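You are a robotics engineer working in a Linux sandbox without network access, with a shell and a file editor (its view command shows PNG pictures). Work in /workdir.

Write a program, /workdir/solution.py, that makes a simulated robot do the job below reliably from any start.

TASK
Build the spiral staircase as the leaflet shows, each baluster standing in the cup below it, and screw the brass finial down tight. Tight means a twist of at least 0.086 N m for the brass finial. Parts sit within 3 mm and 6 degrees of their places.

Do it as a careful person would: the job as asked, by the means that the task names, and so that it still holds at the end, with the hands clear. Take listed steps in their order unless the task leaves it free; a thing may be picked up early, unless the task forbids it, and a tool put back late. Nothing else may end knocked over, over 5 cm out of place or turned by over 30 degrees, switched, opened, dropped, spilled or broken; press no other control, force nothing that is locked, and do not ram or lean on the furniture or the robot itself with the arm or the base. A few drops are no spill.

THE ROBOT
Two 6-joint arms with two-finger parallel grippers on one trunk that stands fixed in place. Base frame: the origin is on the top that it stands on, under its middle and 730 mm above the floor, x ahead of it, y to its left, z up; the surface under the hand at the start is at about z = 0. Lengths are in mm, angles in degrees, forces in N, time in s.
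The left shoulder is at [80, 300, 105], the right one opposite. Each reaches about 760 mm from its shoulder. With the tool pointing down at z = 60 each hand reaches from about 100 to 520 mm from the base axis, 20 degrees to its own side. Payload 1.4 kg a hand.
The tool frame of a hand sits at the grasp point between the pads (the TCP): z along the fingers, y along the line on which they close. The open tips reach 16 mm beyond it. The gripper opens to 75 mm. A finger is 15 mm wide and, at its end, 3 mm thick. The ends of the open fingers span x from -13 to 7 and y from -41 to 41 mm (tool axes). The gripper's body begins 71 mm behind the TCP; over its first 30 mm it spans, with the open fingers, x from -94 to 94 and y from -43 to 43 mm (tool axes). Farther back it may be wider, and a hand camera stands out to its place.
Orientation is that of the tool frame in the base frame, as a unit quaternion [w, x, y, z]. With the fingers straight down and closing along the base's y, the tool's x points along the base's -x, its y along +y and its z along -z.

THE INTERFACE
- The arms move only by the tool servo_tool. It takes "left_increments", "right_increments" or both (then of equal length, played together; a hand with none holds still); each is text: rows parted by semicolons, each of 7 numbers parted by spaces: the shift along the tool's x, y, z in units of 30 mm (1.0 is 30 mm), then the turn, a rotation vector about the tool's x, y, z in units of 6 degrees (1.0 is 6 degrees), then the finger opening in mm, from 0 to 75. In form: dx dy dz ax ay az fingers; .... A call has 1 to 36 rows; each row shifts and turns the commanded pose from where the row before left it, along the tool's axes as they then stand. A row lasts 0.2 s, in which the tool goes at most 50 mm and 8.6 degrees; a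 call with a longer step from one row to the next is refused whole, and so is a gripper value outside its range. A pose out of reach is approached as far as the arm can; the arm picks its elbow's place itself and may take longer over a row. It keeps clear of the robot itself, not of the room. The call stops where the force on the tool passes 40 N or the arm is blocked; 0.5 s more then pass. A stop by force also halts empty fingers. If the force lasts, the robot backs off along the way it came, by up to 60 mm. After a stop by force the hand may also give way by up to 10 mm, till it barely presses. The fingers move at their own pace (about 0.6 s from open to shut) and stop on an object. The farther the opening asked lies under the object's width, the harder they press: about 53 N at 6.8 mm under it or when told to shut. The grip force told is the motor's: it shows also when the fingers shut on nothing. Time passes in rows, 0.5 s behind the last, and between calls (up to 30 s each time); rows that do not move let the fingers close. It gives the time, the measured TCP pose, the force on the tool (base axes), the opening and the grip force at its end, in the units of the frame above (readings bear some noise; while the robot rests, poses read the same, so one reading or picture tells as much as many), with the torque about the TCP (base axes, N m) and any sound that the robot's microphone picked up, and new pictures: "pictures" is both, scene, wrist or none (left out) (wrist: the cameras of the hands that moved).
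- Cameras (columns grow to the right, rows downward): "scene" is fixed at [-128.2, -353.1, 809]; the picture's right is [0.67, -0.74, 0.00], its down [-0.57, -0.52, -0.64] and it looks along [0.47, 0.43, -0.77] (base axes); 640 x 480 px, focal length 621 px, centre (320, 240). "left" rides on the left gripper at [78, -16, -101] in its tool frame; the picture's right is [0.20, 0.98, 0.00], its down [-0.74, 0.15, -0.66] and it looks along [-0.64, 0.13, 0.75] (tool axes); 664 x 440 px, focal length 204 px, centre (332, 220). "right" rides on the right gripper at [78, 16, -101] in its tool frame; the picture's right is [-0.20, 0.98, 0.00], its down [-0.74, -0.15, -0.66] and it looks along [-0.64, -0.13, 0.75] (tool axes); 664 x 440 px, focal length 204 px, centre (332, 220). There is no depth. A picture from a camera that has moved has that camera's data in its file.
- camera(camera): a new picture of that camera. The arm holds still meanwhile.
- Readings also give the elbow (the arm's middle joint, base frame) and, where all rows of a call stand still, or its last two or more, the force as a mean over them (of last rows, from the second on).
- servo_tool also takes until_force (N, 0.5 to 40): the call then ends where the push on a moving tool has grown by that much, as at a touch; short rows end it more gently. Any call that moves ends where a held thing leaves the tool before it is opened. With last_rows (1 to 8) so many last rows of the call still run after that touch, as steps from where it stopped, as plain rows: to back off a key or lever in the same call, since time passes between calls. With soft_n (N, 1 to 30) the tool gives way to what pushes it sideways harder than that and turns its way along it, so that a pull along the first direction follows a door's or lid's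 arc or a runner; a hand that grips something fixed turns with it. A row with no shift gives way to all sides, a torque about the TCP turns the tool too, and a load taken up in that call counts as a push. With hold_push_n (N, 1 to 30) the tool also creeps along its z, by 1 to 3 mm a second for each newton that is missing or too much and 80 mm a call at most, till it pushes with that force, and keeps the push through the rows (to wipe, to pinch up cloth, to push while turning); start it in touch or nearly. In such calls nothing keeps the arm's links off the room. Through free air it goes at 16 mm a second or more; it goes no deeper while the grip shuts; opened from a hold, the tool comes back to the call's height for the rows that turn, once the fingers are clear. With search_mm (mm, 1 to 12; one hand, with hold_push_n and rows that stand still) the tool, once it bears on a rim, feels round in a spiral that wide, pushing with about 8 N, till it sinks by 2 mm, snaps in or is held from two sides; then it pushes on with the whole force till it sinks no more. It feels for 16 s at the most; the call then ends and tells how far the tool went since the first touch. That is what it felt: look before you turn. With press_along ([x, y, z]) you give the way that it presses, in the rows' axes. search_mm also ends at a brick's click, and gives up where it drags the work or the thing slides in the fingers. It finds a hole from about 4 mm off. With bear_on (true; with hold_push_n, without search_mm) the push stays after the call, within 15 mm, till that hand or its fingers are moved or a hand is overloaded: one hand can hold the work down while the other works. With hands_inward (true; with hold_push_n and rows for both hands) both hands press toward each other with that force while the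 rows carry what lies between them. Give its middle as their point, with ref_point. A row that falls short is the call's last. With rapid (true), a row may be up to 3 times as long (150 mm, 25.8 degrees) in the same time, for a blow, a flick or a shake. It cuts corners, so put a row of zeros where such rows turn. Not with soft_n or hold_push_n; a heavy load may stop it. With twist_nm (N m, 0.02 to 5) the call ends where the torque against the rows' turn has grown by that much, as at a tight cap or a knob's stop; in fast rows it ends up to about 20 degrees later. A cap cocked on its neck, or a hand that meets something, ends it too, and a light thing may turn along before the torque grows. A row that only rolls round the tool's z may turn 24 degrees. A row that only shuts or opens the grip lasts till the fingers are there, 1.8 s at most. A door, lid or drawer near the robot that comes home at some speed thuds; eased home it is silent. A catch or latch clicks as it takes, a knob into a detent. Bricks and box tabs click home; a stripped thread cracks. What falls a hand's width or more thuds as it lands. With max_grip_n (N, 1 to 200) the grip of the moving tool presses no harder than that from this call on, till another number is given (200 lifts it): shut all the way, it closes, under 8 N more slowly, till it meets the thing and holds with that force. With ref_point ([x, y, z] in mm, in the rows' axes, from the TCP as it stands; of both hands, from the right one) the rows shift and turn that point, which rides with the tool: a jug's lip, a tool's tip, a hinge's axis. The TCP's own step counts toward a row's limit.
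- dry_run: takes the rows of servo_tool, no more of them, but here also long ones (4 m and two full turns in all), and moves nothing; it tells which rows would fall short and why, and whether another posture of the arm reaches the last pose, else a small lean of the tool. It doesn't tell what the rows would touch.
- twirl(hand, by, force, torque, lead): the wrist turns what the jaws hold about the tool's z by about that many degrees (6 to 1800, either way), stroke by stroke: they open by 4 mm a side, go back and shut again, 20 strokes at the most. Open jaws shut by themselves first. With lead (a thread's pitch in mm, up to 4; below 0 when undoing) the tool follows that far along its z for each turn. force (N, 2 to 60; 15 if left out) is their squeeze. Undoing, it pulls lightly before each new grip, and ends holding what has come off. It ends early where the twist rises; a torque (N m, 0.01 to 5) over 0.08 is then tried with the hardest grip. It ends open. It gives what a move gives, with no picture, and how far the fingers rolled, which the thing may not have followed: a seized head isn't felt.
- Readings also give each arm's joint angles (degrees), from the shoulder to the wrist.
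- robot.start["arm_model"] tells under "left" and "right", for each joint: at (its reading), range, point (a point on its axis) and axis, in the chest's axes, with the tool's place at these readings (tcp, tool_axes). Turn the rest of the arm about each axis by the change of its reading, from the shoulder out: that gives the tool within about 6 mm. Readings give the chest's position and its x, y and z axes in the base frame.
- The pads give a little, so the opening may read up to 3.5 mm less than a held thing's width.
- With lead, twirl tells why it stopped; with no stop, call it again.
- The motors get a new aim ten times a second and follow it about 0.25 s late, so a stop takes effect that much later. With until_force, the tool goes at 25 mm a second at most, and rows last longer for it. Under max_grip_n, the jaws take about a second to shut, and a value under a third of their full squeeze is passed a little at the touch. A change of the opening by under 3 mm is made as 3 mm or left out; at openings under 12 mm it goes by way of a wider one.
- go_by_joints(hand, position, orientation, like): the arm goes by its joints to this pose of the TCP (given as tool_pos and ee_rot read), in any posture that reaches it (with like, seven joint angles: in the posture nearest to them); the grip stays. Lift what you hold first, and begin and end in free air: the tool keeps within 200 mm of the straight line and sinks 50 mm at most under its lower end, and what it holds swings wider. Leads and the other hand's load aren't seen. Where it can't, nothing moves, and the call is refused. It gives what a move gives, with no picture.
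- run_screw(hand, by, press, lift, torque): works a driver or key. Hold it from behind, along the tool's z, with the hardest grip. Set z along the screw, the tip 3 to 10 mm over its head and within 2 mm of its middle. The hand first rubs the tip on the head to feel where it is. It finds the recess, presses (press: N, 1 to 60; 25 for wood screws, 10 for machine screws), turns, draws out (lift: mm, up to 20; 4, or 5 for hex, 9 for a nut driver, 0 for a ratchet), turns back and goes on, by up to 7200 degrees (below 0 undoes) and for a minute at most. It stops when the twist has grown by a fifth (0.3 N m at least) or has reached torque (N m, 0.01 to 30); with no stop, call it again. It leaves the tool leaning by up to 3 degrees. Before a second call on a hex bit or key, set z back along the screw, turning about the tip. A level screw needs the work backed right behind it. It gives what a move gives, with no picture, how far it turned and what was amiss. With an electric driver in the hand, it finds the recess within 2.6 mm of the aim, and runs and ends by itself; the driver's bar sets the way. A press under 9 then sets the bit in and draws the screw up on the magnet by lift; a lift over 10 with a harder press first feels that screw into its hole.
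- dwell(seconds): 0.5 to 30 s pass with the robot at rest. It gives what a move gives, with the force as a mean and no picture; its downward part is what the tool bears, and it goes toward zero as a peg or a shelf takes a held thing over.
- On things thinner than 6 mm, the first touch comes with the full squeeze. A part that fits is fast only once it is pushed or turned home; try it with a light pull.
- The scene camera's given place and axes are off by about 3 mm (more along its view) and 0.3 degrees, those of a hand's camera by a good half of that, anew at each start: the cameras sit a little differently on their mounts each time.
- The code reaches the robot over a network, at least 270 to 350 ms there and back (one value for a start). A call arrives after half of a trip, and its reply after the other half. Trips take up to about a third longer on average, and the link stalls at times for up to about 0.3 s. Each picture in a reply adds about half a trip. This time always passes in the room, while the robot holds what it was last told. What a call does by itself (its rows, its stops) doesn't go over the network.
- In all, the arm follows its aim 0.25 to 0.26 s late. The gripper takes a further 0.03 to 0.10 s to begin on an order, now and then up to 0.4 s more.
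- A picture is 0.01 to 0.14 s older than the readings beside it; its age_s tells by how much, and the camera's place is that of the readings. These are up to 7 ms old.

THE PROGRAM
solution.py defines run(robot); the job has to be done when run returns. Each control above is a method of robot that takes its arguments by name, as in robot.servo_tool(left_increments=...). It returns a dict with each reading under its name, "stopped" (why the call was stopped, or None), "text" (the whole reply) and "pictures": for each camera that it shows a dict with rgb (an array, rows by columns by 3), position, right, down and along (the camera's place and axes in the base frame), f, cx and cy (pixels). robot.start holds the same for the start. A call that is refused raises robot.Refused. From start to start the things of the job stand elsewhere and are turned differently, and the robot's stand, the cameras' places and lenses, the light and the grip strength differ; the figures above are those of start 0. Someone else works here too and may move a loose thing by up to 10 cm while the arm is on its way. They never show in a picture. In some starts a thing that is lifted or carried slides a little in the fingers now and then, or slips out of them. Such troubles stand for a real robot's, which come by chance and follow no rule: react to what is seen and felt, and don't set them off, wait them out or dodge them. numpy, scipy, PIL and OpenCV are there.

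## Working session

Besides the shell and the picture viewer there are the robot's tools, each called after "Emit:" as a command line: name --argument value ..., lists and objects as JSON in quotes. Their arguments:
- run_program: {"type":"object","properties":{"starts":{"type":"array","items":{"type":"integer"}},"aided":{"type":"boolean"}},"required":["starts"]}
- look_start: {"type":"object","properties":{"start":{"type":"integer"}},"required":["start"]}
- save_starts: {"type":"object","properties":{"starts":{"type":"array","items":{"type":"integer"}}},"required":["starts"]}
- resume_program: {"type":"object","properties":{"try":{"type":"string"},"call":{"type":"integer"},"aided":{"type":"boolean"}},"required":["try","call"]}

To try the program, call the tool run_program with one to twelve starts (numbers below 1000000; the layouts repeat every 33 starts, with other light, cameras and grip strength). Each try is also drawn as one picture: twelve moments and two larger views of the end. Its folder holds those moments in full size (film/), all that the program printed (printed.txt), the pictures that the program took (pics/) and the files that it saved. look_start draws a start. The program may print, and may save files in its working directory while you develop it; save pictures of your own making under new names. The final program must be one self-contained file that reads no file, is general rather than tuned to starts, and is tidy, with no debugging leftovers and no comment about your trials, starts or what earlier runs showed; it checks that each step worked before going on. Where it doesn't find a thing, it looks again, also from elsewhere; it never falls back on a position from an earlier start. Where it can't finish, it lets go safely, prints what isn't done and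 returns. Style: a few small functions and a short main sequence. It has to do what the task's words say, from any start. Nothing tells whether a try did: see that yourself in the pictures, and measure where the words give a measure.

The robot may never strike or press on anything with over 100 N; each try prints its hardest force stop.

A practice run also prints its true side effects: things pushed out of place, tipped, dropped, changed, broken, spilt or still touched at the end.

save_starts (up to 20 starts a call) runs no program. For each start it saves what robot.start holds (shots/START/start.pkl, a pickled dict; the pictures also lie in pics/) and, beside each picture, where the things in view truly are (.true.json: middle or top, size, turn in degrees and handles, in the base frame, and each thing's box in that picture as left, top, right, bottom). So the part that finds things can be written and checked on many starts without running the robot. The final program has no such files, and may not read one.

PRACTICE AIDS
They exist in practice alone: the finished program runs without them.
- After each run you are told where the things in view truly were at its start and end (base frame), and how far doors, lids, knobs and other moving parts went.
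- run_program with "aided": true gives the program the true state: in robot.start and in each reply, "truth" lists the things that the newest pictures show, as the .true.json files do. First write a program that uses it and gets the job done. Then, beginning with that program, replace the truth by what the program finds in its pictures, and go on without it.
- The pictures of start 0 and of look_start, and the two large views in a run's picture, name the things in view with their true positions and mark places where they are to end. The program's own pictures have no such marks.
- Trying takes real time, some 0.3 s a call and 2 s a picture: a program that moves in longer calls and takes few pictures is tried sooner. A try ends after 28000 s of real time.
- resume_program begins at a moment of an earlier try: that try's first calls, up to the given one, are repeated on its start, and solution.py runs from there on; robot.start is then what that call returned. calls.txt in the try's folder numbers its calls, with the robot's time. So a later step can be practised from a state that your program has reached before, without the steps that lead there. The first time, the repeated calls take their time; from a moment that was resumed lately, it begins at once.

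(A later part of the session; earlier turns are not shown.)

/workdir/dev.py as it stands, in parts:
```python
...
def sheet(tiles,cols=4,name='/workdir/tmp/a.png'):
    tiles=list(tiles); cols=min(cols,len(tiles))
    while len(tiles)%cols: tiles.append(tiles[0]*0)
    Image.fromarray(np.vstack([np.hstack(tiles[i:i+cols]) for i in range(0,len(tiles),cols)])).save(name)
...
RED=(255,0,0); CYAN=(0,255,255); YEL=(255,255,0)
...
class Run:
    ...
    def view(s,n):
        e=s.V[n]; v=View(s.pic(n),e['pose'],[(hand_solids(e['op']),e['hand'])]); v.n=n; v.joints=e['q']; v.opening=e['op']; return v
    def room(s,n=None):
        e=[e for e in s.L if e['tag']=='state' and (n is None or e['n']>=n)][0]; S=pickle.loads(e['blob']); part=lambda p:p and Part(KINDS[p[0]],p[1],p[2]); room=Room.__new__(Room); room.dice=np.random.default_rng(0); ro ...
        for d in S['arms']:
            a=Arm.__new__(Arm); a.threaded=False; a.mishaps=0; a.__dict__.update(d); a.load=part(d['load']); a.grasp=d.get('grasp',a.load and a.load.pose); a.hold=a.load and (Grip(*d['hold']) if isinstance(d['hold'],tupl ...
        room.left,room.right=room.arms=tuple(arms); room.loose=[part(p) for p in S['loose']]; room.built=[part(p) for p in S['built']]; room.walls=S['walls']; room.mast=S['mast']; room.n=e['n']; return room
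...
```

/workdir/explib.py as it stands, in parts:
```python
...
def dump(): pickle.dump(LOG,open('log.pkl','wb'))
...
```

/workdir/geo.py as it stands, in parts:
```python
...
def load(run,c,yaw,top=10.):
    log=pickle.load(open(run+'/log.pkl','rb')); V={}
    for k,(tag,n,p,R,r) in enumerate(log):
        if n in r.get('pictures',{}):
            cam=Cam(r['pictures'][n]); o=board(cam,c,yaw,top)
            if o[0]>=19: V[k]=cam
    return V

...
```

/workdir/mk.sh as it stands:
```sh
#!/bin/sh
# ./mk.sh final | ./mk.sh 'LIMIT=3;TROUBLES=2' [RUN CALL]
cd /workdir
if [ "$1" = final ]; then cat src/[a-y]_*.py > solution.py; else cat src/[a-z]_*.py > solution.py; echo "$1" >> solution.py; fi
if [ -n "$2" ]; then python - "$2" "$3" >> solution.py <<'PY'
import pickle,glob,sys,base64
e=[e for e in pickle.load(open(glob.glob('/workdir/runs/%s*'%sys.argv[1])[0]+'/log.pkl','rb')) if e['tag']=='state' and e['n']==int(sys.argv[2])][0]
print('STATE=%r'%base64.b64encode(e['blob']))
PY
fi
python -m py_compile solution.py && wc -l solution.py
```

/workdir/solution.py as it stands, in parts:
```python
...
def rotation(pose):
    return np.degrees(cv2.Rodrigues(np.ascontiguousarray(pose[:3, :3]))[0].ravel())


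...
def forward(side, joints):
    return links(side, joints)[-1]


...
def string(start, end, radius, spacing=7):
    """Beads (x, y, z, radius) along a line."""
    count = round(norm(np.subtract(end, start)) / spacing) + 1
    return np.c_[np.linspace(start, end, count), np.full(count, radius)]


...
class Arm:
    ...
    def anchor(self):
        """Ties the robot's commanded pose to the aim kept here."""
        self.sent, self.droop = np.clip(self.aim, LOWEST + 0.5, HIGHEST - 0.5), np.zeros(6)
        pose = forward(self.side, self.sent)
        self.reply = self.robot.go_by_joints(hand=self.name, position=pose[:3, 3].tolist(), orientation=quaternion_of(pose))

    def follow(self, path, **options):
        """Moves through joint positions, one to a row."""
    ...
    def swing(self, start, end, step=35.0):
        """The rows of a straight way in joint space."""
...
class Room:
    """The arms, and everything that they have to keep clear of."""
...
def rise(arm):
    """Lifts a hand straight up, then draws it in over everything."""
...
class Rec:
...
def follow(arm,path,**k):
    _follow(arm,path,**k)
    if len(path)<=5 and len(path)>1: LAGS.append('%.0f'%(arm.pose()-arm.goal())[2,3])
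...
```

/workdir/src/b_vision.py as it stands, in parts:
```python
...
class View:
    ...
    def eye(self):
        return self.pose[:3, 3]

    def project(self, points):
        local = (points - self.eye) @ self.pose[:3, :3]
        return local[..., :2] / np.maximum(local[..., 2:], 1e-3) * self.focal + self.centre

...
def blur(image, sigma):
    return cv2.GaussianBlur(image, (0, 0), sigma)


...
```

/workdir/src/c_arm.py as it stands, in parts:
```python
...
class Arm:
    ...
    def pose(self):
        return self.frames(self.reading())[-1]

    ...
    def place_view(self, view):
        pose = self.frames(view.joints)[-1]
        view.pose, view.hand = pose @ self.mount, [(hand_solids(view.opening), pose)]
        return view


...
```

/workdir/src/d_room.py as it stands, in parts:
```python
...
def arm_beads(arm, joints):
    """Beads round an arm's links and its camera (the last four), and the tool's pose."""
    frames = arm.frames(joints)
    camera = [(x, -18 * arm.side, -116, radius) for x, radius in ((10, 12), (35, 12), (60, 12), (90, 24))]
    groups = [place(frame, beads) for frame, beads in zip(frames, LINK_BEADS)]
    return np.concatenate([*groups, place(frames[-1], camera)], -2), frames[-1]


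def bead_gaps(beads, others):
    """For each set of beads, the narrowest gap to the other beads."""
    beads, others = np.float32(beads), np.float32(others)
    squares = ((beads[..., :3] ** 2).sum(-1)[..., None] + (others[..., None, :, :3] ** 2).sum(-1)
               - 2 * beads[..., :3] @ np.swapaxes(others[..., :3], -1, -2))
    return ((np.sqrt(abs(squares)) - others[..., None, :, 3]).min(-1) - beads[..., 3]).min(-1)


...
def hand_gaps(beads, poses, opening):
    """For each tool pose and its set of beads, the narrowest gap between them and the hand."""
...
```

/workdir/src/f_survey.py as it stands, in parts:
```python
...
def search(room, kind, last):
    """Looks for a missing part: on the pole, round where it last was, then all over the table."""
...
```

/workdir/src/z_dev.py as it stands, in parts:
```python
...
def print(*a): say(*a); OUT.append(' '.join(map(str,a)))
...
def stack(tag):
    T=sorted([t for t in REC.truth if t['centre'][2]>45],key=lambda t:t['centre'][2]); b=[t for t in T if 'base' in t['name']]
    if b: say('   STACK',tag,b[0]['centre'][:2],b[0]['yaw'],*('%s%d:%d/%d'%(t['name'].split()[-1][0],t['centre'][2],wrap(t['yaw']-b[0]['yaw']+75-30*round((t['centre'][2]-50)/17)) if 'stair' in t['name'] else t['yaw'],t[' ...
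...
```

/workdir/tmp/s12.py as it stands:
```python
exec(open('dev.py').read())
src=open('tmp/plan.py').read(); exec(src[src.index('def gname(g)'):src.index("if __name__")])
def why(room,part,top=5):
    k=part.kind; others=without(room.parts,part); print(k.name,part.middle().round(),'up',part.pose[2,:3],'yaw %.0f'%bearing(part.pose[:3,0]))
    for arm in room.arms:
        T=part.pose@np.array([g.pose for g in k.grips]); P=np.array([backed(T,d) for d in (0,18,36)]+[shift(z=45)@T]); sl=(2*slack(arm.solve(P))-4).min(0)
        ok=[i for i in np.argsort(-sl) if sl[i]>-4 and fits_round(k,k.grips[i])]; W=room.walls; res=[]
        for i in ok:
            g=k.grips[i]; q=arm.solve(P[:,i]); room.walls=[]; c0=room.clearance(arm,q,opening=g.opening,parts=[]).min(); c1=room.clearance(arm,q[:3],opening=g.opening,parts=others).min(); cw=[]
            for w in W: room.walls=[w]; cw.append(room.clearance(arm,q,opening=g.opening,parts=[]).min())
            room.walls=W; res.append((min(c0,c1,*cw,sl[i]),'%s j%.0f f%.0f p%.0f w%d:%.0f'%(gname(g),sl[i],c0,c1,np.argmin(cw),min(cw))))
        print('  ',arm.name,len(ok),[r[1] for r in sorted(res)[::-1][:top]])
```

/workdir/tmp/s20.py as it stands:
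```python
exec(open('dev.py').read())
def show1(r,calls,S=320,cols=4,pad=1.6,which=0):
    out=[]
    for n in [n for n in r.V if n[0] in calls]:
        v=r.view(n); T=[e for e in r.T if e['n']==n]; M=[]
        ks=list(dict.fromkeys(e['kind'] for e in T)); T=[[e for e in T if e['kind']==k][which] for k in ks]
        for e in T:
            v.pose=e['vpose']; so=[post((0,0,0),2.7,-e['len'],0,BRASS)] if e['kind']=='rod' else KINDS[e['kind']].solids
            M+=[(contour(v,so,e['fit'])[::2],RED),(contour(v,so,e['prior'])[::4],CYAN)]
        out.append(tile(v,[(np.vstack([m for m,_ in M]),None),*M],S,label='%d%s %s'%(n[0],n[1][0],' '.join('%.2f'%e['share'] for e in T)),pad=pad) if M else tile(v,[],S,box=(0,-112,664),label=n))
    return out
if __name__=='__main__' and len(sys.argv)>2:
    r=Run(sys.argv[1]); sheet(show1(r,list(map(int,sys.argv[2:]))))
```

View /workdir/tmp/a.png

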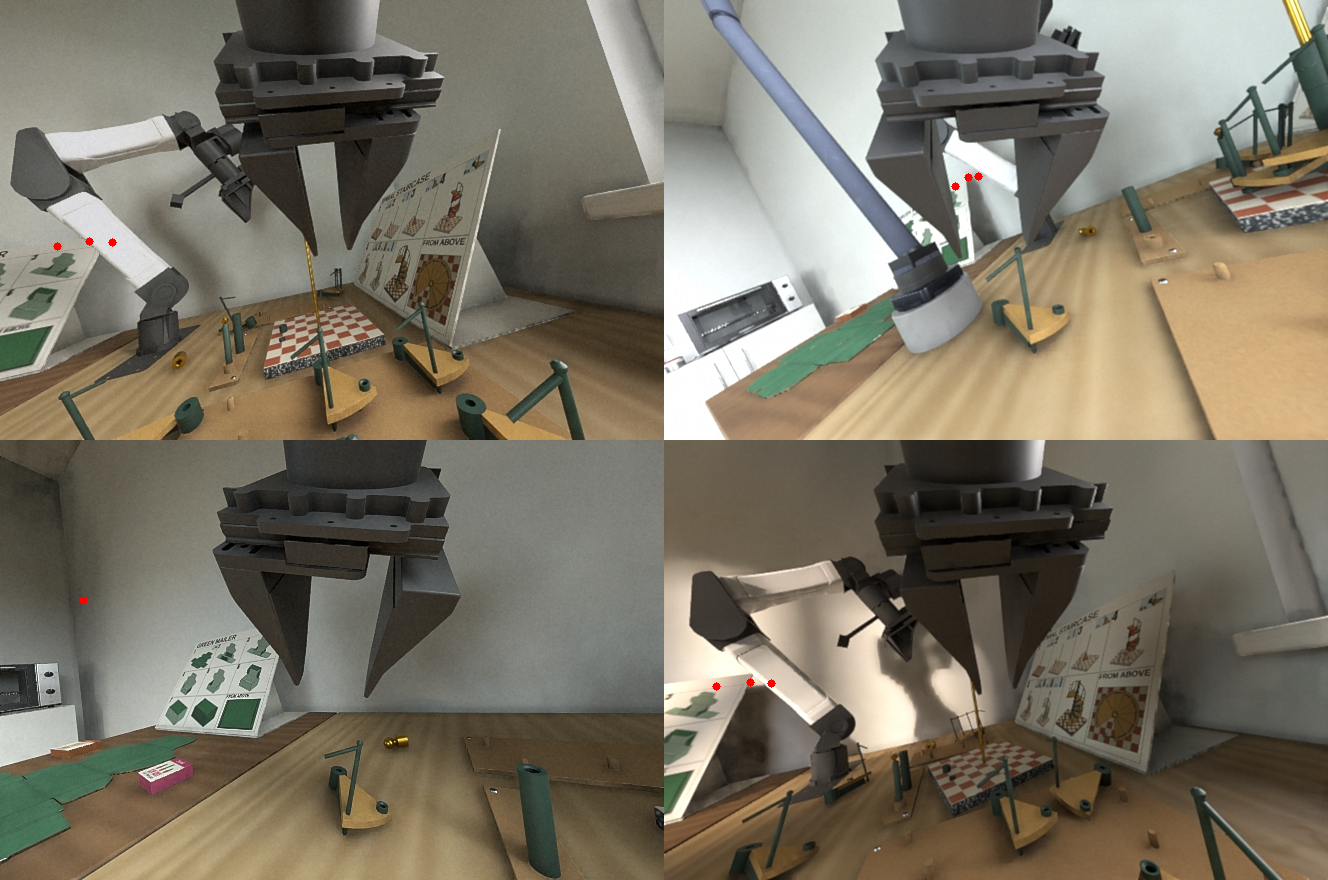

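```bash
cd /workdir; export OMP_NUM_THREADS=1; python - <<'EOF'
exec(open('tmp/s20.py').read())
out=[]
for run in ['037_start17','037_start5']:
    r=Run(run); room=r.room(); best=[]
    for n,e in r.V.items():
        p=inv(e['pose'])@np.array([-170,400 if '17' in run else 750,200,1.]); 
        if p[2]>0: best.append((max(abs(p[0]/p[2])/1.6,abs(p[1]/p[2])/1.05),n))
    best.sort(); print(run,best[:4],room.walls[0])
    for s,n in best[:2]:
        v=r.view(n); v.arm=room.arms[n[1]=='right']; v.arm.place_view(v); im=v.rgb.copy(); W=room.walls[0][0][3]
        for x,c in ((-130,RED),(-170,YEL),(-210,CYAN)):
          for y in (W-200,W-100):
            for z in range(0,281,40): cv2.circle(im,tuple(int(a) for a in v.project(np.array([[x,y,z]],float))[0]),1 if y<W-150 else 2,c,-1)
        out.append(im[::-1,::-1]); print(v.eye)
sheet(out,2)
EOF
```

```text
037_start17 [(np.float64(0.7876698649317798), (72, 'right')), (np.float64(1.0275637257573158), (69, 'right')), (np.float64(1.216899874106096), (27, 'right')), (np.float64(2.2565943163964595), (75, 'right'))] [(0, -1, 0, np.float64(502.0))]
[ 340.62 -186.23  146.34]
[ 89.28 -99.65 163.32]
037_start5 [(np.float64(0.20565072646436025), (420, 'left')), (np.float64(0.2183187506085979), (422, 'left')), (np.float64(0.21966322630427654), (429, 'left')), (np.float64(0.22563650438106742), (424, 'left'))] [(0, -1, 0, np.float64(850.0))]
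[204.68 364.   136.09]
[196.39 383.29  95.54]
```

View /workdir/tmp/a.png

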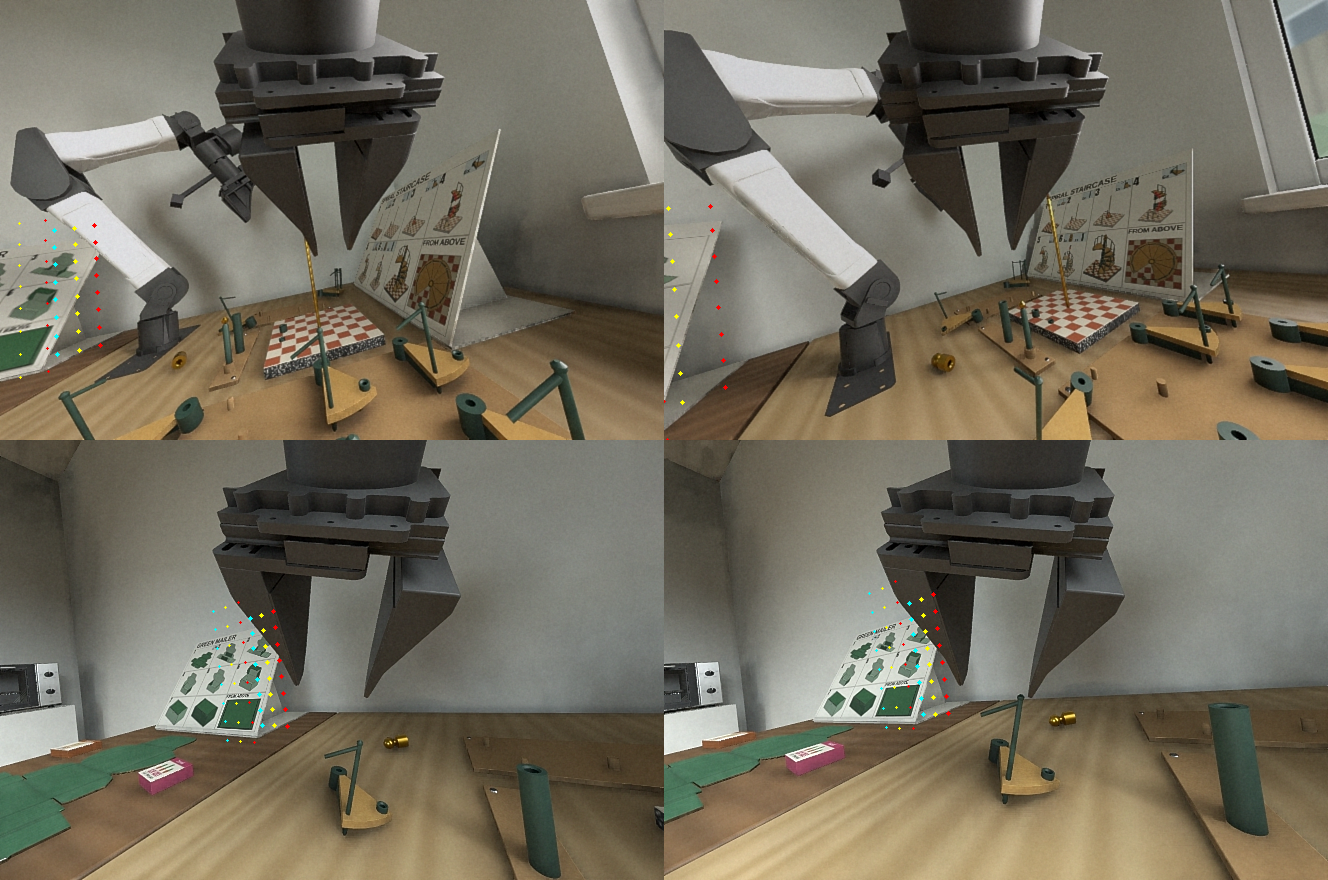

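```bash
cd /workdir; export OMP_NUM_THREADS=1; python - <<'EOF' | cut -c1-220
exec(open('tmp/s12.py').read())
res=[]
for d in sorted(glob.glob('runs/03[67]_start*')):
    L=pickle.load(open(d+'/log.pkl','rb')); r=Run(d[5:]); room=r.room()
    for a in room.arms:
        a.bias=a.bias*0; a.stand=np.eye(4)
        E=[e for e in L if e['tag']=='rest' and e['arm']==a.name]; Q=np.array([e['sent'] for e in E]); b,p=arm_beads(a,Q)
        g=np.array([bead_gaps(b[:,i:i+1],room.mast) for i in range(2,b.shape[1])]).T; h=hand_gaps(room.mast,p,30)
        s=np.minimum(bead_gaps(b[:,15:],b[:,:6]),hand_gaps(b[:,:6],p,30))
        res+=[(g[i].min(),d[5:],a.name,E[i]['n'],g[i].argmin()+2,h[i].round(),s[i].round(),b[i,g[i].argmin()+2,:3].round().tolist()) for i in range(len(E))]
print('lowest mast'); seen=set()
for x in sorted(res)[:60]:
    k=(x[1],x[3]//15)
    if k not in seen: seen.add(k); print('%.0f'%x[0],*x[1:])
print('lowest self'); seen=set()
for x in sorted(res,key=lambda x:x[6])[:50]:
    k=(x[1],x[3]//15)
    if k not in seen: seen.add(k); print('%.0f'%x[0],*x[1:])
for run,n in [('037_start11',449),('037_start13',870),('037_start6',507)]:
    room=Run(run).room(n); a=room.left; a.bias=a.bias*0; a.stand=np.eye(4); b,p=arm_beads(a,a.aim); g=np.array([bead_gaps(b[None,i:i+1],room.mast)[0] for i in range(2,len(b))]); print(run,g.round(),b[g.argmin()+2].round(), bead_gaps(b[None,15:],b[:6]),hand_gaps(b[:6],p[None],30))
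EOF
```

```text
lowest mast
-64 037_start15 right 73 6 40.0 40.0 [-57.0, -250.0, 324.0]
-64 037_start15 right 85 6 40.0 40.0 [-57.0, -250.0, 324.0]
-58 037_start15 right 29 6 40.0 40.0 [-59.0, -257.0, 325.0]
-39 037_start6 right 74 3 40.0 40.0 [16.0, -276.0, 195.0]
-39 037_start6 right 86 3 40.0 40.0 [16.0, -276.0, 195.0]
-39 037_start6 right 502 3 40.0 40.0 [16.0, -276.0, 195.0]
-39 037_start6 right 644 3 40.0 40.0 [16.0, -276.0, 195.0]
-39 037_start6 right 664 3 40.0 40.0 [16.0, -276.0, 195.0]
-39 037_start6 right 684 3 40.0 40.0 [16.0, -276.0, 195.0]
-39 037_start6 right 704 3 40.0 40.0 [16.0, -276.0, 195.0]
-39 037_start6 right 724 3 40.0 40.0 [16.0, -276.0, 195.0]
-38 036_start18 right 79 6 40.0 40.0 [-56.0, -249.0, 324.0]
-38 036_start18 right 367 6 40.0 40.0 [-56.0, -249.0, 324.0]
-38 036_start18 right 476 6 40.0 40.0 [-56.0, -249.0, 324.0]
-38 036_start18 right 547 6 40.0 40.0 [-56.0, -249.0, 324.0]
-38 036_start18 right 754 6 40.0 40.0 [-56.0, -249.0, 324.0]
-37 037_start6 right 23 3 40.0 40.0 [19.0, -285.0, 200.0]
-35 036_start18 right 32 6 40.0 40.0 [-59.0, -257.0, 325.0]
-30 037_start8 right 29 6 40.0 40.0 [-59.0, -257.0, 325.0]
-27 037_start8 right 74 6 40.0 40.0 [-56.0, -254.0, 326.0]
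-27 037_start8 right 86 6 40.0 40.0 [-56.0, -254.0, 326.0]
-27 037_start8 right 345 6 40.0 40.0 [-56.0, -254.0, 326.0]
-27 037_start8 right 374 6 40.0 40.0 [-56.0, -254.0, 326.0]
-20 036_start10 left 732 14 -2.0 40.0 [48.0, -76.0, 210.0]
-4 037_start8 left 378 14 40.0 40.0 [66.0, 42.0, 234.0]
-4 036_start4 left 542 18 15.0 40.0 [16.0, 68.0, 68.0]
-3 037_start13 left 704 9 40.0 40.0 [66.0, 17.0, 344.0]
-2 036_start4 left 314 18 40.0 40.0 [37.0, 55.0, 87.0]
-1 036_start4 left 435 18 14.0 40.0 [16.0, 71.0, 69.0]
-1 036_start4 left 315 18 40.0 40.0 [37.0, 56.0, 88.0]
-1 037_start19 left 330 18 40.0 40.0 [43.0, 41.0, 179.0]
0 037_start19 left 326 18 40.0 40.0 [41.0, 44.0, 250.0]
1 036_start18 left 608 9 40.0 40.0 [71.0, 14.0, 341.0]
1 037_start13 right 241 6 40.0 40.0 [-57.0, -244.0, 322.0]
1 037_start13 right 420 6 40.0 40.0 [-57.0, -244.0, 322.0]
1 036_start4 left 428 11 8.0 40.0 [36.0, 124.0, 342.0]
3 036_start4 left 538 11 6.0 40.0 [50.0, 105.0, 305.0]
lowest self
207 037_start5 left 295 14 40.0 -3.0 [174.0, 233.0, 283.0]
203 037_start5 left 301 14 40.0 -2.0 [174.0, 228.0, 276.0]
243 037_start20 left 766 2 40.0 -1.0 [95.0, 306.0, 162.0]
113 036_start25 left 712 14 40.0 0.0 [178.0, 83.0, 246.0]
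243 037_start20 left 764 2 40.0 -0.0 [95.0, 306.0, 162.0]
161 036_start24 left 534 6 40.0 1.0 [-112.0, 229.0, 270.0]
164 036_start24 left 540 6 40.0 5.0 [-104.0, 235.0, 281.0]
60 036_start24 left 775 14 40.0 5.0 [120.0, 80.0, 187.0]
149 036_start3 left 212 11 40.0 5.0 [147.0, 254.0, 316.0]
55 037_start8 right 328 6 40.0 6.0 [40.0, -316.0, 365.0]
116 036_start25 left 474 14 40.0 7.0 [174.0, 98.0, 267.0]
20 037_start11 left 443 11 40.0 8.0 [12.0, 115.0, 300.0]
210 037_start12 left 547 7 40.0 8.0 [112.0, 273.0, 385.0]
189 037_start16 left 777 11 40.0 8.0 [246.0, 143.0, 245.0]
73 036_start4 left 524 6 40.0 9.0 [-31.0, 235.0, 334.0]
71 036_start4 left 525 6 40.0 9.0 [-35.0, 233.0, 331.0]
27 036_start10 left 535 14 3.0 11.0 [99.0, 50.0, 263.0]
037_start11 [223. 242. 254. 254. 258. 206. 172. 131.  84.  22.  76.  63.  32. 156. 174. 193. 204.] [ 21. 116. 265.  60.] [52.66] [11.46]
037_start13 [213. 223. 227. 219. 213. 162. 132.  99.  61.  10.  33.  40.  49.  93. 101. 112. 116.] [-22. 102. 235.  60.] [97.99] [40.]
037_start6 [225. 247. 261. 262. 268. 225. 187. 139.  86.  16.  14.  24.  13.  28.  33.  41.  39.] [ 36.  89. 329.  48.] [143.23] [40.]
```

```bash
cd /workdir; export OMP_NUM_THREADS=1; python - <<'EOF' | cut -c1-220
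exec(open('tmp/s20.py').read())
print([(s,pickle.load(open(f'shots/{s}/start.pkl','rb'))['pictures']['scene']['position']) for s in (0,4,6,8,10,11,13,15,18,19,21)])
out=[]
for run in ['037_start6','037_start15','037_start13','036_start4']:
    r=Run(run); room=r.room(); best=[]
    for n,e in r.V.items():
        p=inv(e['pose'])@np.array([0,0,200,1.]); 
        if p[2]>0: best.append((max(abs(p[0]/p[2])/1.6,abs(p[1]/p[2])/1.05)+(abs(p[0]/p[2])<.5),n))
    best.sort(); print(run,best[:2])
    for s,n in best[:1]:
        v=r.view(n); v.arm=room.arms[n[1]=='right']; v.arm.place_view(v); im=v.rgb.copy()
        for P in room.mast:
            if (inv(v.pose)@[*P[:3],1])[2]>20: cv2.circle(im,tuple(int(a) for a in v.project(P[None,:3])[0]),2,RED,-1)
        out.append(im[::-1,::-1]); print(v.eye)
sheet(out,2)
EOF
```

```text
[(0, array([-128.2, -353.1,  809. ])), (4, array([-163.9,  317.4, 1307.6])), (6, array([  -29.4, -1042.5,   532. ])), (8, array([ -445.8, -1592.4,  1282.1])), (10, array([ -46.9, -330.6,  871.1])), (11, array([  85.9, -1
037_start6 [(np.float64(0.6761955829313105), (499, 'right')), (np.float64(0.774386842013983), (544, 'left'))]
[270.51  -4.99 153.39]
037_start15 [(np.float64(0.5041240101084649), (90, 'left')), (np.float64(0.6110419059501554), (22, 'left'))]
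[359.13 183.88 155.36]
037_start13 [(np.float64(0.39968982661715485), (550, 'left')), (np.float64(0.4461468996372887), (552, 'left'))]
[274.36  78.03 153.17]
036_start4 [(np.float64(0.5942719751977088), (178, 'left')), (np.float64(0.5962067724325598), (25, 'left'))]
[301.74 348.85 143.12]
```

View /workdir/tmp/a.png

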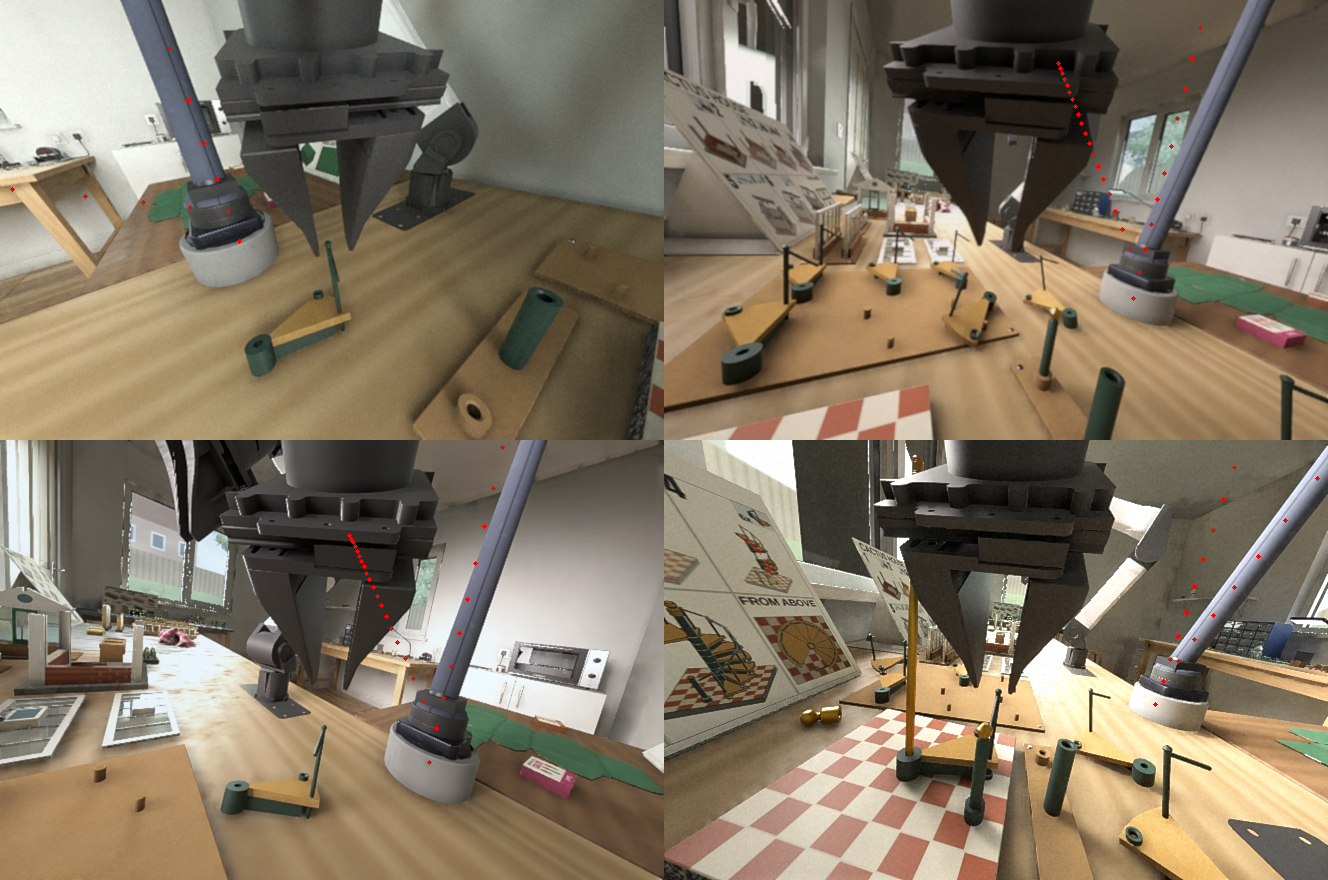

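```bash
cd /workdir; export OMP_NUM_THREADS=1; cat > tmp/s22.py <<'EOF'
exec(open('tmp/s20.py').read())
for d in sorted(glob.glob('runs/03[67]_start*')):
    r=Run(d[5:]); room=r.room(); S=0; W=0; k=0
    A,B=np.meshgrid(np.arange(-.5,.5,.02),np.arange(-.5,.5,.02),indexing='ij'); Z=np.arange(40,340,20.); P=np.stack([A[...,None]*Z,B[...,None]*Z,60+0*A[...,None]+Z],-1); eyes=[]
    for n,e in r.V.items():
        p=inv(e['pose'])@np.array([0,0,200,1.])
        if p[2]>0 and max(abs(p[0]/p[2])/1.6,abs(p[1]/p[2])/1.05)<.95 and all(norm(e['pose'][:3,3]-x)>60 for x in eyes):
            eyes.append(e['pose'][:3,3]); v=r.view(n); v.arm=room.arms[n[1]=='right']; v.arm.place_view(v); c=np.float32(v.rgb)+8; b=np.log(c[...,2]/c[...,:2].mean(-1)); b=np.float32(np.clip((b-np.median(b)-.12)/.15,0,1)); u=v.project(P)
            ok=((P-v.eye)@v.pose[:3,2]>20)&(u>0).all(-1)&(u<[663,439]).all(-1); u=np.clip(u,0,[663,439]).astype(int); S=S+(b[u[...,1],u[...,0]]*ok).mean(-1)
    i=np.unravel_index(np.argmax(blur(np.float32(S),1)),A.shape); cam=pickle.load(open('shots/%s/start.pkl'%d.split('start')[1],'rb'))['pictures']['scene']['position']
    print(d[5:],len(eyes),'lean %.2f %.2f'%(A[i],B[i]),'score %.1f'%S[i],'cam',np.round(cam),(cam[:2]/(cam[2]-60)).round(2))
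EOF
python tmp/s22.py | cut -c1-200
```

```text
036_start0 8 lean -0.34 -0.08 score 4.0 cam [-128. -353.  809.] [-0.17 -0.47]
036_start1 5 lean -0.20 -0.04 score 1.4 cam [ -68.  126. 1099.] [-0.07  0.12]
036_start10 9 lean -0.26 0.00 score 2.7 cam [ -47. -331.  871.] [-0.06 -0.41]
036_start14 4 lean -0.20 -0.02 score 1.8 cam [  23. -176. 1058.] [ 0.02 -0.18]
036_start18 9 lean -0.30 -0.02 score 6.0 cam [-225. -515.  664.] [-0.37 -0.85]
036_start2 4 lean -0.14 0.14 score 1.8 cam [-315. -701.  953.] [-0.35 -0.78]
036_start24 11 lean -0.20 -0.02 score 4.2 cam [ 31. -63. 975.] [ 0.03 -0.07]
036_start25 5 lean -0.32 -0.16 score 2.4 cam [ -55.   25. 1412.] [-0.04  0.02]
036_start3 2 lean -0.14 0.04 score 0.9 cam [-172.  510. 1498.] [-0.12  0.35]
036_start4 6 lean -0.26 0.06 score 3.5 cam [-164.  317. 1308.] [-0.13  0.25]
036_start7 8 lean -0.22 0.02 score 4.1 cam [-268. -506.  643.] [-0.46 -0.87]
036_start9 5 lean -0.18 0.00 score 2.1 cam [-100.  118. 1348.] [-0.08  0.09]
037_start11 4 lean -0.18 0.06 score 2.4 cam [  86. -190. 1002.] [ 0.09 -0.2 ]
037_start12 9 lean -0.26 -0.06 score 5.2 cam [ -55. -420.  863.] [-0.07 -0.52]
037_start13 9 lean -0.24 -0.02 score 5.5 cam [ -600. -1075.  1041.] [-0.61 -1.1 ]
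037_start15 6 lean -0.22 0.00 score 3.4 cam [-143. -561.  739.] [-0.21 -0.83]
037_start16 5 lean -0.18 0.02 score 1.7 cam [ -82. -398.  826.] [-0.11 -0.52]
037_start17 7 lean -0.30 -0.04 score 3.9 cam [-33. 292. 988.] [-0.04  0.31]
037_start19 5 lean -0.22 0.02 score 2.4 cam [ 19.  30. 985.] [0.02 0.03]
037_start20 7 lean -0.30 -0.06 score 4.1 cam [ -71. -146.  992.] [-0.08 -0.16]
037_start21 17 lean -0.30 0.00 score 9.4 cam [-112.  224. 1315.] [-0.09  0.18]
037_start5 3 lean -0.20 -0.06 score 1.4 cam [-167.   44. 1454.] [-0.12  0.03]
037_start6 5 lean -0.24 -0.06 score 1.7 cam [  -29. -1042.   532.] [-0.06 -2.21]
037_start8 4 lean -0.22 -0.16 score 0.9 cam [ -446. -1592.  1282.] [-0.36 -1.3 ]
```

```bash
cd /workdir; export OMP_NUM_THREADS=1; ./mk.sh 'LIMIT=99;TROUBLES=12' >/dev/null; cat >> solution.py <<'EOF'
def run(robot):
    global REC
    REC=Rec(robot); room=Room(robot); L=room.left
    for arm in room.arms: rise(arm)
    room.mast=np.vstack([string((0, 0, 15), (0, 0, 60), 50, 45), string((0, 0, 100), (0, 0, 420), 36, 40)])
    q0=np.array([90,-42,140,20,90,0.]); L.follow(L.swing(L.aim,q0)); L.anchor(); P0=forward(1,L.sent); rng=np.random.default_rng(1); out=[]
    Q=rng.uniform([60,-45,80,-60,30,-110],[130,30,165,86,150,110],(60000,6)); b,p=arm_beads(L,Q)
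    g=np.minimum(bead_gaps(b[:,2:],room.mast),hand_gaps(room.mast,p,30)+0); s=np.minimum(bead_gaps(b[:,15:],b[:,:6]),hand_gaps(b[:,:6],p,30)); g2=bead_gaps(b[:,2:],room.mast)
    ok=(p[:,2,3]>10)&(p[:,2,3]<260)&(p[:,2,2]<-.3)&(p[:,0,3]>40)
    sel=[*Q[ok&(g>-25)&(g2<60)&(s>20)][:900],*Q[ok&(g2>70)&(s>-25)&(s<25)][:200]]
    for q in [np.array([106,-17,122,65,143,82.]),np.array([102,-14,140,72,108,-47.]),*sel]:
        poses=forward(1,np.linspace(L.sent,q,9)); rows=[[*st[:3,3]/30,*rotation(st)/6,30] for st in inv(poses[:-1])@poses[1:]]
        try: t=robot.dry_run(left_increments=';'.join(' '.join('%.5f'%v for v in r) for r in rows))['text']
        except Exception as e: t='EXC '+str(e)
        out.append((q,t))
    pickle.dump(out,open('probe.pkl','wb')); builtins.print(len(out),out[0][1][:400],out[1][1][:300])
EOF
```

```text
(no output)
```

Emit:
run_program --starts '[6]' --aided true

```text
start 6: the program crashed; ended at 21 s after 11 calls; force stops 0; side effects: none; picture: runs/038_start6/film.png
truly, at the start (base frame, mm): tiled stair base middle [366.0, 136.0, 109.0], turned -89.0 degrees; stair tread middle [134.0, 27.0, 35.0], turned 140.0 degrees; stair tread middle [293.0, -140.0, 40.0], turned 115.0 degrees; stair tread middle [362.0, -32.0, 42.0], turned -90.0 degrees; stair tread middle [429.0, -126.0, 40.0], turned -11.0 degrees; stair tread middle [454.0, -32.0, 42.0], turned -90.0 degrees; stair tread middle [635.0, -66.0, 35.0], turned 119.0 degrees; stair tread middle [209.0, 182.0, 37.0], turned 164.0 degrees; stair landing middle [369.0, 325.0, 36.0], turned 132.0 degrees; brass finial middle [271.0, -34.0, 14.0], turned -43.0 degrees; glazed side panel middle [433.0, -294.0, 45.0], turned -90.0 degrees; glazed side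 panel middle [471.0, -294.0, 45.0], turned -90.0 degrees; glazed roof panel middle [352.0, -282.0, 9.0], turned -90.0 degrees; glazed roof panel middle [260.0, -282.0, 9.0], turned -90.0 degrees; crested ridge middle [445.0, -490.0, 21.0], turned -90.0 degrees; cactus house footing middle [320.0, -490.0, 56.0], turned -90.0 degrees
truly, at the end (base frame, mm): tiled stair base middle [428.0, 140.0, 109.0], turned -90.0 degrees; stair tread middle [134.0, 27.0, 35.0], turned 140.0 degrees; stair tread middle [293.0, -140.0, 40.0], turned 115.0 degrees; stair tread middle [362.0, -32.0, 42.0], turned -90.0 degrees; stair tread middle [429.0, -126.0, 40.0], turned -11.0 degrees; stair tread middle [454.0, -32.0, 42.0], turned -90.0 degrees; stair tread middle [635.0, -66.0, 35.0], turned 119.0 degrees; stair tread middle [209.0, 182.0, 37.0], turned 164.0 degrees; stair landing middle [369.0, 325.0, 36.0], turned 132.0 degrees; pole sleeve middle [242.0, 120.0, 33.0], turned -90.0 degrees; newel post middle [242.0, 70.0, 39.0], turned -90.0 degrees; brass finial middle [271.0, -34.0, 14.0], turned -43.0 degrees; glazed roof panel middle [260.0, -282.0, 9.0], turned -90.0 degrees; glazed roof panel middle [352.0, -282.0, 9.0], turned -90.0 degrees; glazed side panel middle [433.0, -294.0, 45.0], turned -90.0 degrees; glazed side panel middle [471.0, -294.0, 45.0], turned -90.0 degrees
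Traceback (most recent call last):
  File "solution.py", line 2034, in run
    q0=np.array([90,-42,140,20,90,0.]); L.follow(L.swing(L.aim,q0)); L.anchor(); P0=forward(1,L.sent); rng=np.random.default_rng(1); out=[]
                                        ~~~~~~~~^^^^^^^^^^^^^^^^^^^
  File "solution.py", line 1965, in follow
    _follow(arm,path,**k)
    ~~~~~~~^^^^^^^^^^^^^^
  File "solution.py", line 707, in follow
    raise Trouble(f"the {self.name} arm was stopped: {self.reply['stopped'] or 'out of reach'}")
<run_path>.Trouble: the left arm was stopped: stopped in row 11 (left hand): the arm was blocked; the commanded pose is now the measured one
```

```bash
cd /workdir; sed -i 's/q0=np.array(\[90,-42,140,20,90,0.\])/q0=np.array([60,-15,110,50,90,0.])/' solution.py; tail -12 solution.py | head -3 | cut -c1-120
```

```text
    room.mast=np.vstack([string((0, 0, 15), (0, 0, 60), 50, 45), string((0, 0, 100), (0, 0, 420), 36, 40)])
    q0=np.array([60,-15,110,50,90,0.]); L.follow(L.swing(L.aim,q0)); L.anchor(); P0=forward(1,L.sent); rng=np.random.def
    Q=rng.uniform([60,-45,80,-60,30,-110],[130,30,165,86,150,110],(60000,6)); b,p=arm_beads(L,Q)
```

Emit:
run_program --starts '[5]' --aided true

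```text
start 5: the program ran to its end; ended at 437 s after 1114 calls; force stops 0; side effects: none; picture: runs/039_start5/film.png
truly, at the start (base frame, mm): tiled stair base middle [400.0, 507.0, 109.0], turned -88.0 degrees; stair tread middle [127.0, 424.0, 35.0], turned -124.0 degrees; stair tread middle [210.0, 266.0, 37.0], turned -166.0 degrees; stair tread middle [362.0, 368.0, 42.0], turned -90.0 degrees; stair tread middle [362.0, 271.0, 42.0], turned -90.0 degrees; stair tread middle [318.0, 727.0, 37.0], turned 103.0 degrees; stair tread middle [575.0, 228.0, 35.0], turned -178.0 degrees; stair tread middle [164.0, 551.0, 35.0], turned -112.0 degrees; stair landing middle [451.0, 679.0, 33.0], turned 16.0 degrees; pole sleeve middle [242.0, 520.0, 33.0], turned -90.0 degrees; newel post middle [242.0, 470.0, 39.0], turned -90.0 degrees; brass finial middle [133.0, 670.0, 9.0], turned -153.0 degrees; potting bench middle [312.0, -275.0, 22.0], turned -90.0 degrees; door gable middle [435.0, -254.0, 74.0], turned 0.0 degrees; blue cactus planter middle [243.0, -231.0, 17.0], turned -87.0 degrees; glazed side panel middle [433.0, 106.0, 45.0], turned -90.0 degrees
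truly, at the end (base frame, mm): tiled stair base middle [400.0, 507.0, 109.0], turned -88.0 degrees; stair tread middle [362.0, 368.0, 42.0], turned -90.0 degrees; stair tread middle [362.0, 271.0, 42.0], turned -90.0 degrees; stair tread middle [318.0, 727.0, 37.0], turned 103.0 degrees; stair tread middle [575.0, 228.0, 35.0], turned -178.0 degrees; stair tread middle [164.0, 551.0, 35.0], turned -112.0 degrees; stair landing middle [451.0, 679.0, 33.0], turned 16.0 degrees; pole sleeve middle [242.0, 520.0, 33.0], turned -90.0 degrees; newel post middle [242.0, 470.0, 39.0], turned -90.0 degrees; brass finial middle [133.0, 670.0, 9.0], turned -153.0 degrees; cactus house footing middle [320.0, -90.0, 56.0], turned -90.0 degrees; glazed roof panel middle [352.0, 118.0, 9.0], turned -90.0 degrees; potting bench middle [312.0, -275.0, 22.0], turned -90.0 degrees; blue cactus planter middle [243.0, -231.0, 17.0], turned -87.0 degrees; glazed side panel middle [433.0, 106.0, 45.0], turned -90.0 degrees; door gable middle [435.0, -254.0, 74.0], turned 0.0 degrees
1102 every row is in reach every row is in reach
```

```bash
cd /workdir; export OMP_NUM_THREADS=1; python - <<'EOF' | cut -c1-260
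exec(open('dev.py').read()); import re
out=pickle.load(open('runs/039_start5/probe.pkl','rb'))
C=Counter(re.sub(r'[\d.]+','#',t)[:150] for q,t in out)
for k,v in C.most_common(8): print(v,k)
room=Run('037_start5').room(); L=room.left; L.bias*=0; L.stand=np.eye(4)
bad=np.array(['body' in t for q,t in out]); Q=np.array([q for q,t in out]); b,p=arm_beads(L,Q)
V=np.vstack([string((0, 0, 15), (0, 0, 60), 50, 45), string((0, 0, 100), (0, 0, 420), 36, 40)]); M=np.vstack([string((0, 0, 15), (0, 0, 60), 50, 45), string((0, 0, 60), (-110, 0, 520), 22, 20)])
for nm,m in (('vert',V),('lean',M)):
    g=np.minimum(bead_gaps(b[:,2:],m),hand_gaps(m,p,30)); print(nm,[(lo,int(bad[(g>=lo)&(g<lo+10)].sum()),int(((g>=lo)&(g<lo+10)).sum())) for lo in range(-30,50,10)])
s=np.minimum(bead_gaps(b[:,15:],b[:,:6]),hand_gaps(b[:,:6],p,30)); print('self',[(lo,int(bad[(s>=lo)&(s<lo+10)].sum()),int(((s>=lo)&(s<lo+10)).sum())) for lo in range(-30,50,10)])
for i in np.flatnonzero(bad)[:6]: print(Q[i].round(),out[i][1][:200])
EOF
```

```text
955 every row is in reach
60 left hand would fall short: row # (row #: the arm would meet the robot's body; short by # mm and # degrees; no clear posture reaches the last pose fro
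42 left hand would fall short: row #, # (row #: the arm would meet the robot's body; short by # mm and # degrees; no clear posture reaches the last pose 
11 left hand would fall short: row #, #, # (row #: the arm would meet the robot's body; short by # mm and # degrees; no clear posture reaches the last po
10 left hand would fall short: row #, #, #, # (row #: the arm would meet the robot's body; short by # mm and # degrees; another posture of the arm reache
8 left hand would fall short: row #, #, #, # (row #: the arm would meet the robot's body; short by # mm and # degrees; no clear posture reaches the last
6 left hand would fall short: row #, #, # (row #: the arm would meet the robot's body; short by # mm and # degrees; another posture of the arm reaches t
5 left hand would fall short: row # (row #: the arm would meet the robot's body; short by # mm and # degrees; another posture of the arm reaches the las
vert [(-30, 17, 49), (-20, 22, 124), (-10, 6, 132), (0, 13, 136), (10, 8, 129), (20, 5, 96), (30, 2, 88), (40, 74, 348)]
lean [(-30, 13, 15), (-20, 17, 26), (-10, 4, 40), (0, 10, 68), (10, 13, 85), (20, 6, 71), (30, 3, 84), (40, 79, 711)]
self [(-30, 25, 27), (-20, 29, 44), (-10, 12, 38), (0, 8, 33), (10, 4, 41), (20, 6, 49), (30, 5, 14), (40, 58, 856)]
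[ 67.  -6. 153.   3.  30. -63.] left hand would fall short: row 7, 8 (row 7: the arm would meet the robot's body; short by 3.0 mm and 1.0 degrees; no clear posture reaches the last pose from here)
[112.  22.  88.  50. 137. -64.] left hand would fall short: row 7, 8 (row 7: the arm would meet the robot's body; short by 5.0 mm and 2.0 degrees; no clear posture reaches the last pose from here; it does with the tool turned by [0.
[ 91. -21. 121.  56. 113. 102.] left hand would fall short: row 7, 8 (row 7: the arm would meet the robot's body; short by 3.0 mm and 3.0 degrees; no clear posture reaches the last pose from here; it does with the tool turned by [-1
[123.  -3. 139.  37. 136. -49.] left hand would fall short: row 5, 6, 7, 8 (row 5: the arm would meet the robot's body; short by 3.0 mm and 2.0 degrees; no clear posture reaches the last pose from here; it does with the tool turned 
[117.  -5. 120.  82. 150.  83.] left hand would fall short: row 7, 8 (row 7: the arm would meet the robot's body; short by 10.0 mm and 9.0 degrees; no clear posture reaches the last pose from here; it does with the tool turned by [-
[ 93.   8. 148. -30. 144.  63.] left hand would fall short: row 6, 7, 8 (row 6: the arm would meet the robot's body; short by 22.0 mm and 9.0 degrees; no clear posture reaches the last pose from here; it does with the tool turned by
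```

```bash
cd /workdir; export OMP_NUM_THREADS=1; cat > tmp/s23.py <<'EOF'
exec(open('dev.py').read()); import re
out=pickle.load(open('runs/039_start5/probe.pkl','rb'))
room=Run('037_start5').room(); L=room.left; L.bias*=0; L.stand=np.eye(4)
q0=np.array([60,-15,110,50,90,0.]); Q=[]; bad=[]
for q,t in out:
    m=re.search(r'row (\d)',t); k=int(m.group(1)) if m and 'body' in t else 9; P=np.linspace(q0,q,9)
    for i in range(4,min(k,8)+1): Q.append(P[i]); bad.append(i==k)
Q=np.array(Q); bad=np.array(bad); b,p=arm_beads(L,Q)
M=np.vstack([string((0, 0, 15), (0, 0, 60), 50, 45), string((0, 0, 60), (-110, 0, 520), 22, 20)])
g=np.minimum(bead_gaps(b[:,2:],M),hand_gaps(M,p,30)); s=np.minimum(bead_gaps(b[:,15:],b[:,:6]),hand_gaps(b[:,:6],p,30))
EOF
python - <<'EOF' | cut -c1-260
exec(open('tmp/s23.py').read())
i=np.flatnonzero(bad&(g>10)&(s>10)); print(len(i),bad.sum(),len(Q))
for k in i[:40]: print(Q[k].round(),'mast %.0f self %.0f'%(g[k],s[k]),'cam-fore %.0f'%bead_gaps(b[k:k+1,15:],b[k,6:12])[0],'hand-fore %.0f'%hand_gaps(b[k,6:11],p[k:k+1],30)[0],'wrist',b[k,11,:3].round(),'cam',b[k,18,:3].round())
EOF
```

```text
21 147 5371
[ 78.  26. 120. -30.  70.  -6.] mast 40 self 40 cam-fore 61 hand-fore 40 wrist [125. -14. 174.] cam [115. -68.   0.]
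[ 96. -14. 145.  32. 129.  21.] mast 26 self 27 cam-fore 71 hand-fore 40 wrist [ 42. 119. 245.] cam [ 30. 190.  64.]
[101.  -6. 131.  70. 136. -85.] mast 20 self 40 cam-fore 32 hand-fore 40 wrist [ 15.  78. 275.] cam [147.  83. 268.]
[ 82.  26. 130.  82. 141.  84.] mast 22 self 40 cam-fore 77 hand-fore 40 wrist [101.  14. 143.] cam [ 30. 182.  28.]
[ 87. -20. 147.  31. 145.  27.] mast 40 self 33 cam-fore 71 hand-fore 40 wrist [ 67. 140. 253.] cam [ 63. 182.  58.]
[109.  -9. 125.  63. 124.  80.] mast 10 self 40 cam-fore 77 hand-fore 40 wrist [-13.  89. 311.] cam [-93. 118. 121.]
[ 87.  29.  87.  40. 107. 103.] mast 40 self 40 cam-fore 71 hand-fore 40 wrist [ 77. -94. 282.] cam [ -24. -207.  157.]
[ 87.   4. 150.  59. 134. -62.] mast 38 self 40 cam-fore 40 hand-fore 40 wrist [ 69. 100. 175.] cam [179. 189. 190.]
[ 83.  23. 108.  -2.  92.  27.] mast 15 self 40 cam-fore 66 hand-fore 40 wrist [103. -44. 233.] cam [ 33. -82.  67.]
[ 99. -19. 154.  57. 118. -81.] mast 40 self 11 cam-fore 47 hand-fore 40 wrist [ 38. 151. 224.] cam [181. 178. 176.]
[ 75. -41. 155.  38. 134.  41.] mast 40 self 12 cam-fore 75 hand-fore 40 wrist [ 84. 208. 260.] cam [ 48. 191.  58.]
[ 78. -10. 156.  48. 134. -85.] mast 40 self 16 cam-fore 34 hand-fore 40 wrist [ 94. 143. 195.] cam [214. 202. 184.]
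[ 82. -31. 155.  29. 138.  37.] mast 40 self 40 cam-fore 74 hand-fore 40 wrist [ 77. 181. 245.] cam [ 52. 183.  42.]
[112. -23. 150.  63. 123. -77.] mast 40 self 13 cam-fore 44 hand-fore 40 wrist [  5. 163. 249.] cam [149. 164. 211.]
[ 67. -33. 152.  40. 131.  47.] mast 40 self 12 cam-fore 76 hand-fore 40 wrist [106. 190. 259.] cam [ 56. 179.  59.]
[100. -11. 149.  57. 119. -44.] mast 31 self 15 cam-fore 54 hand-fore 40 wrist [ 28. 125. 220.] cam [143. 232. 173.]
[ 63. -15. 160.  15. 146.  20.] mast 40 self 11 cam-fore 68 hand-fore 40 wrist [124. 174. 194.] cam [103. 232.   9.]
[ 66.   1. 137.  62.  81.  16.] mast 40 self 16 cam-fore 62 hand-fore 40 wrist [156.  88. 224.] cam [ 36. 205. 159.]
[ 96. -23. 155.  51. 109. -85.] mast 40 self 15 cam-fore 54 hand-fore 40 wrist [ 45. 162. 228.] cam [189. 181. 151.]
[ 65.   7. 132.  70.  90.  14.] mast 40 self 13 cam-fore 65 hand-fore 40 wrist [171.  66. 223.] cam [ 53. 199. 175.]
[ 66. -11. 152.  58. 122. -79.] mast 40 self 13 cam-fore 45 hand-fore 40 wrist [129. 146. 210.] cam [230. 252. 178.]
```

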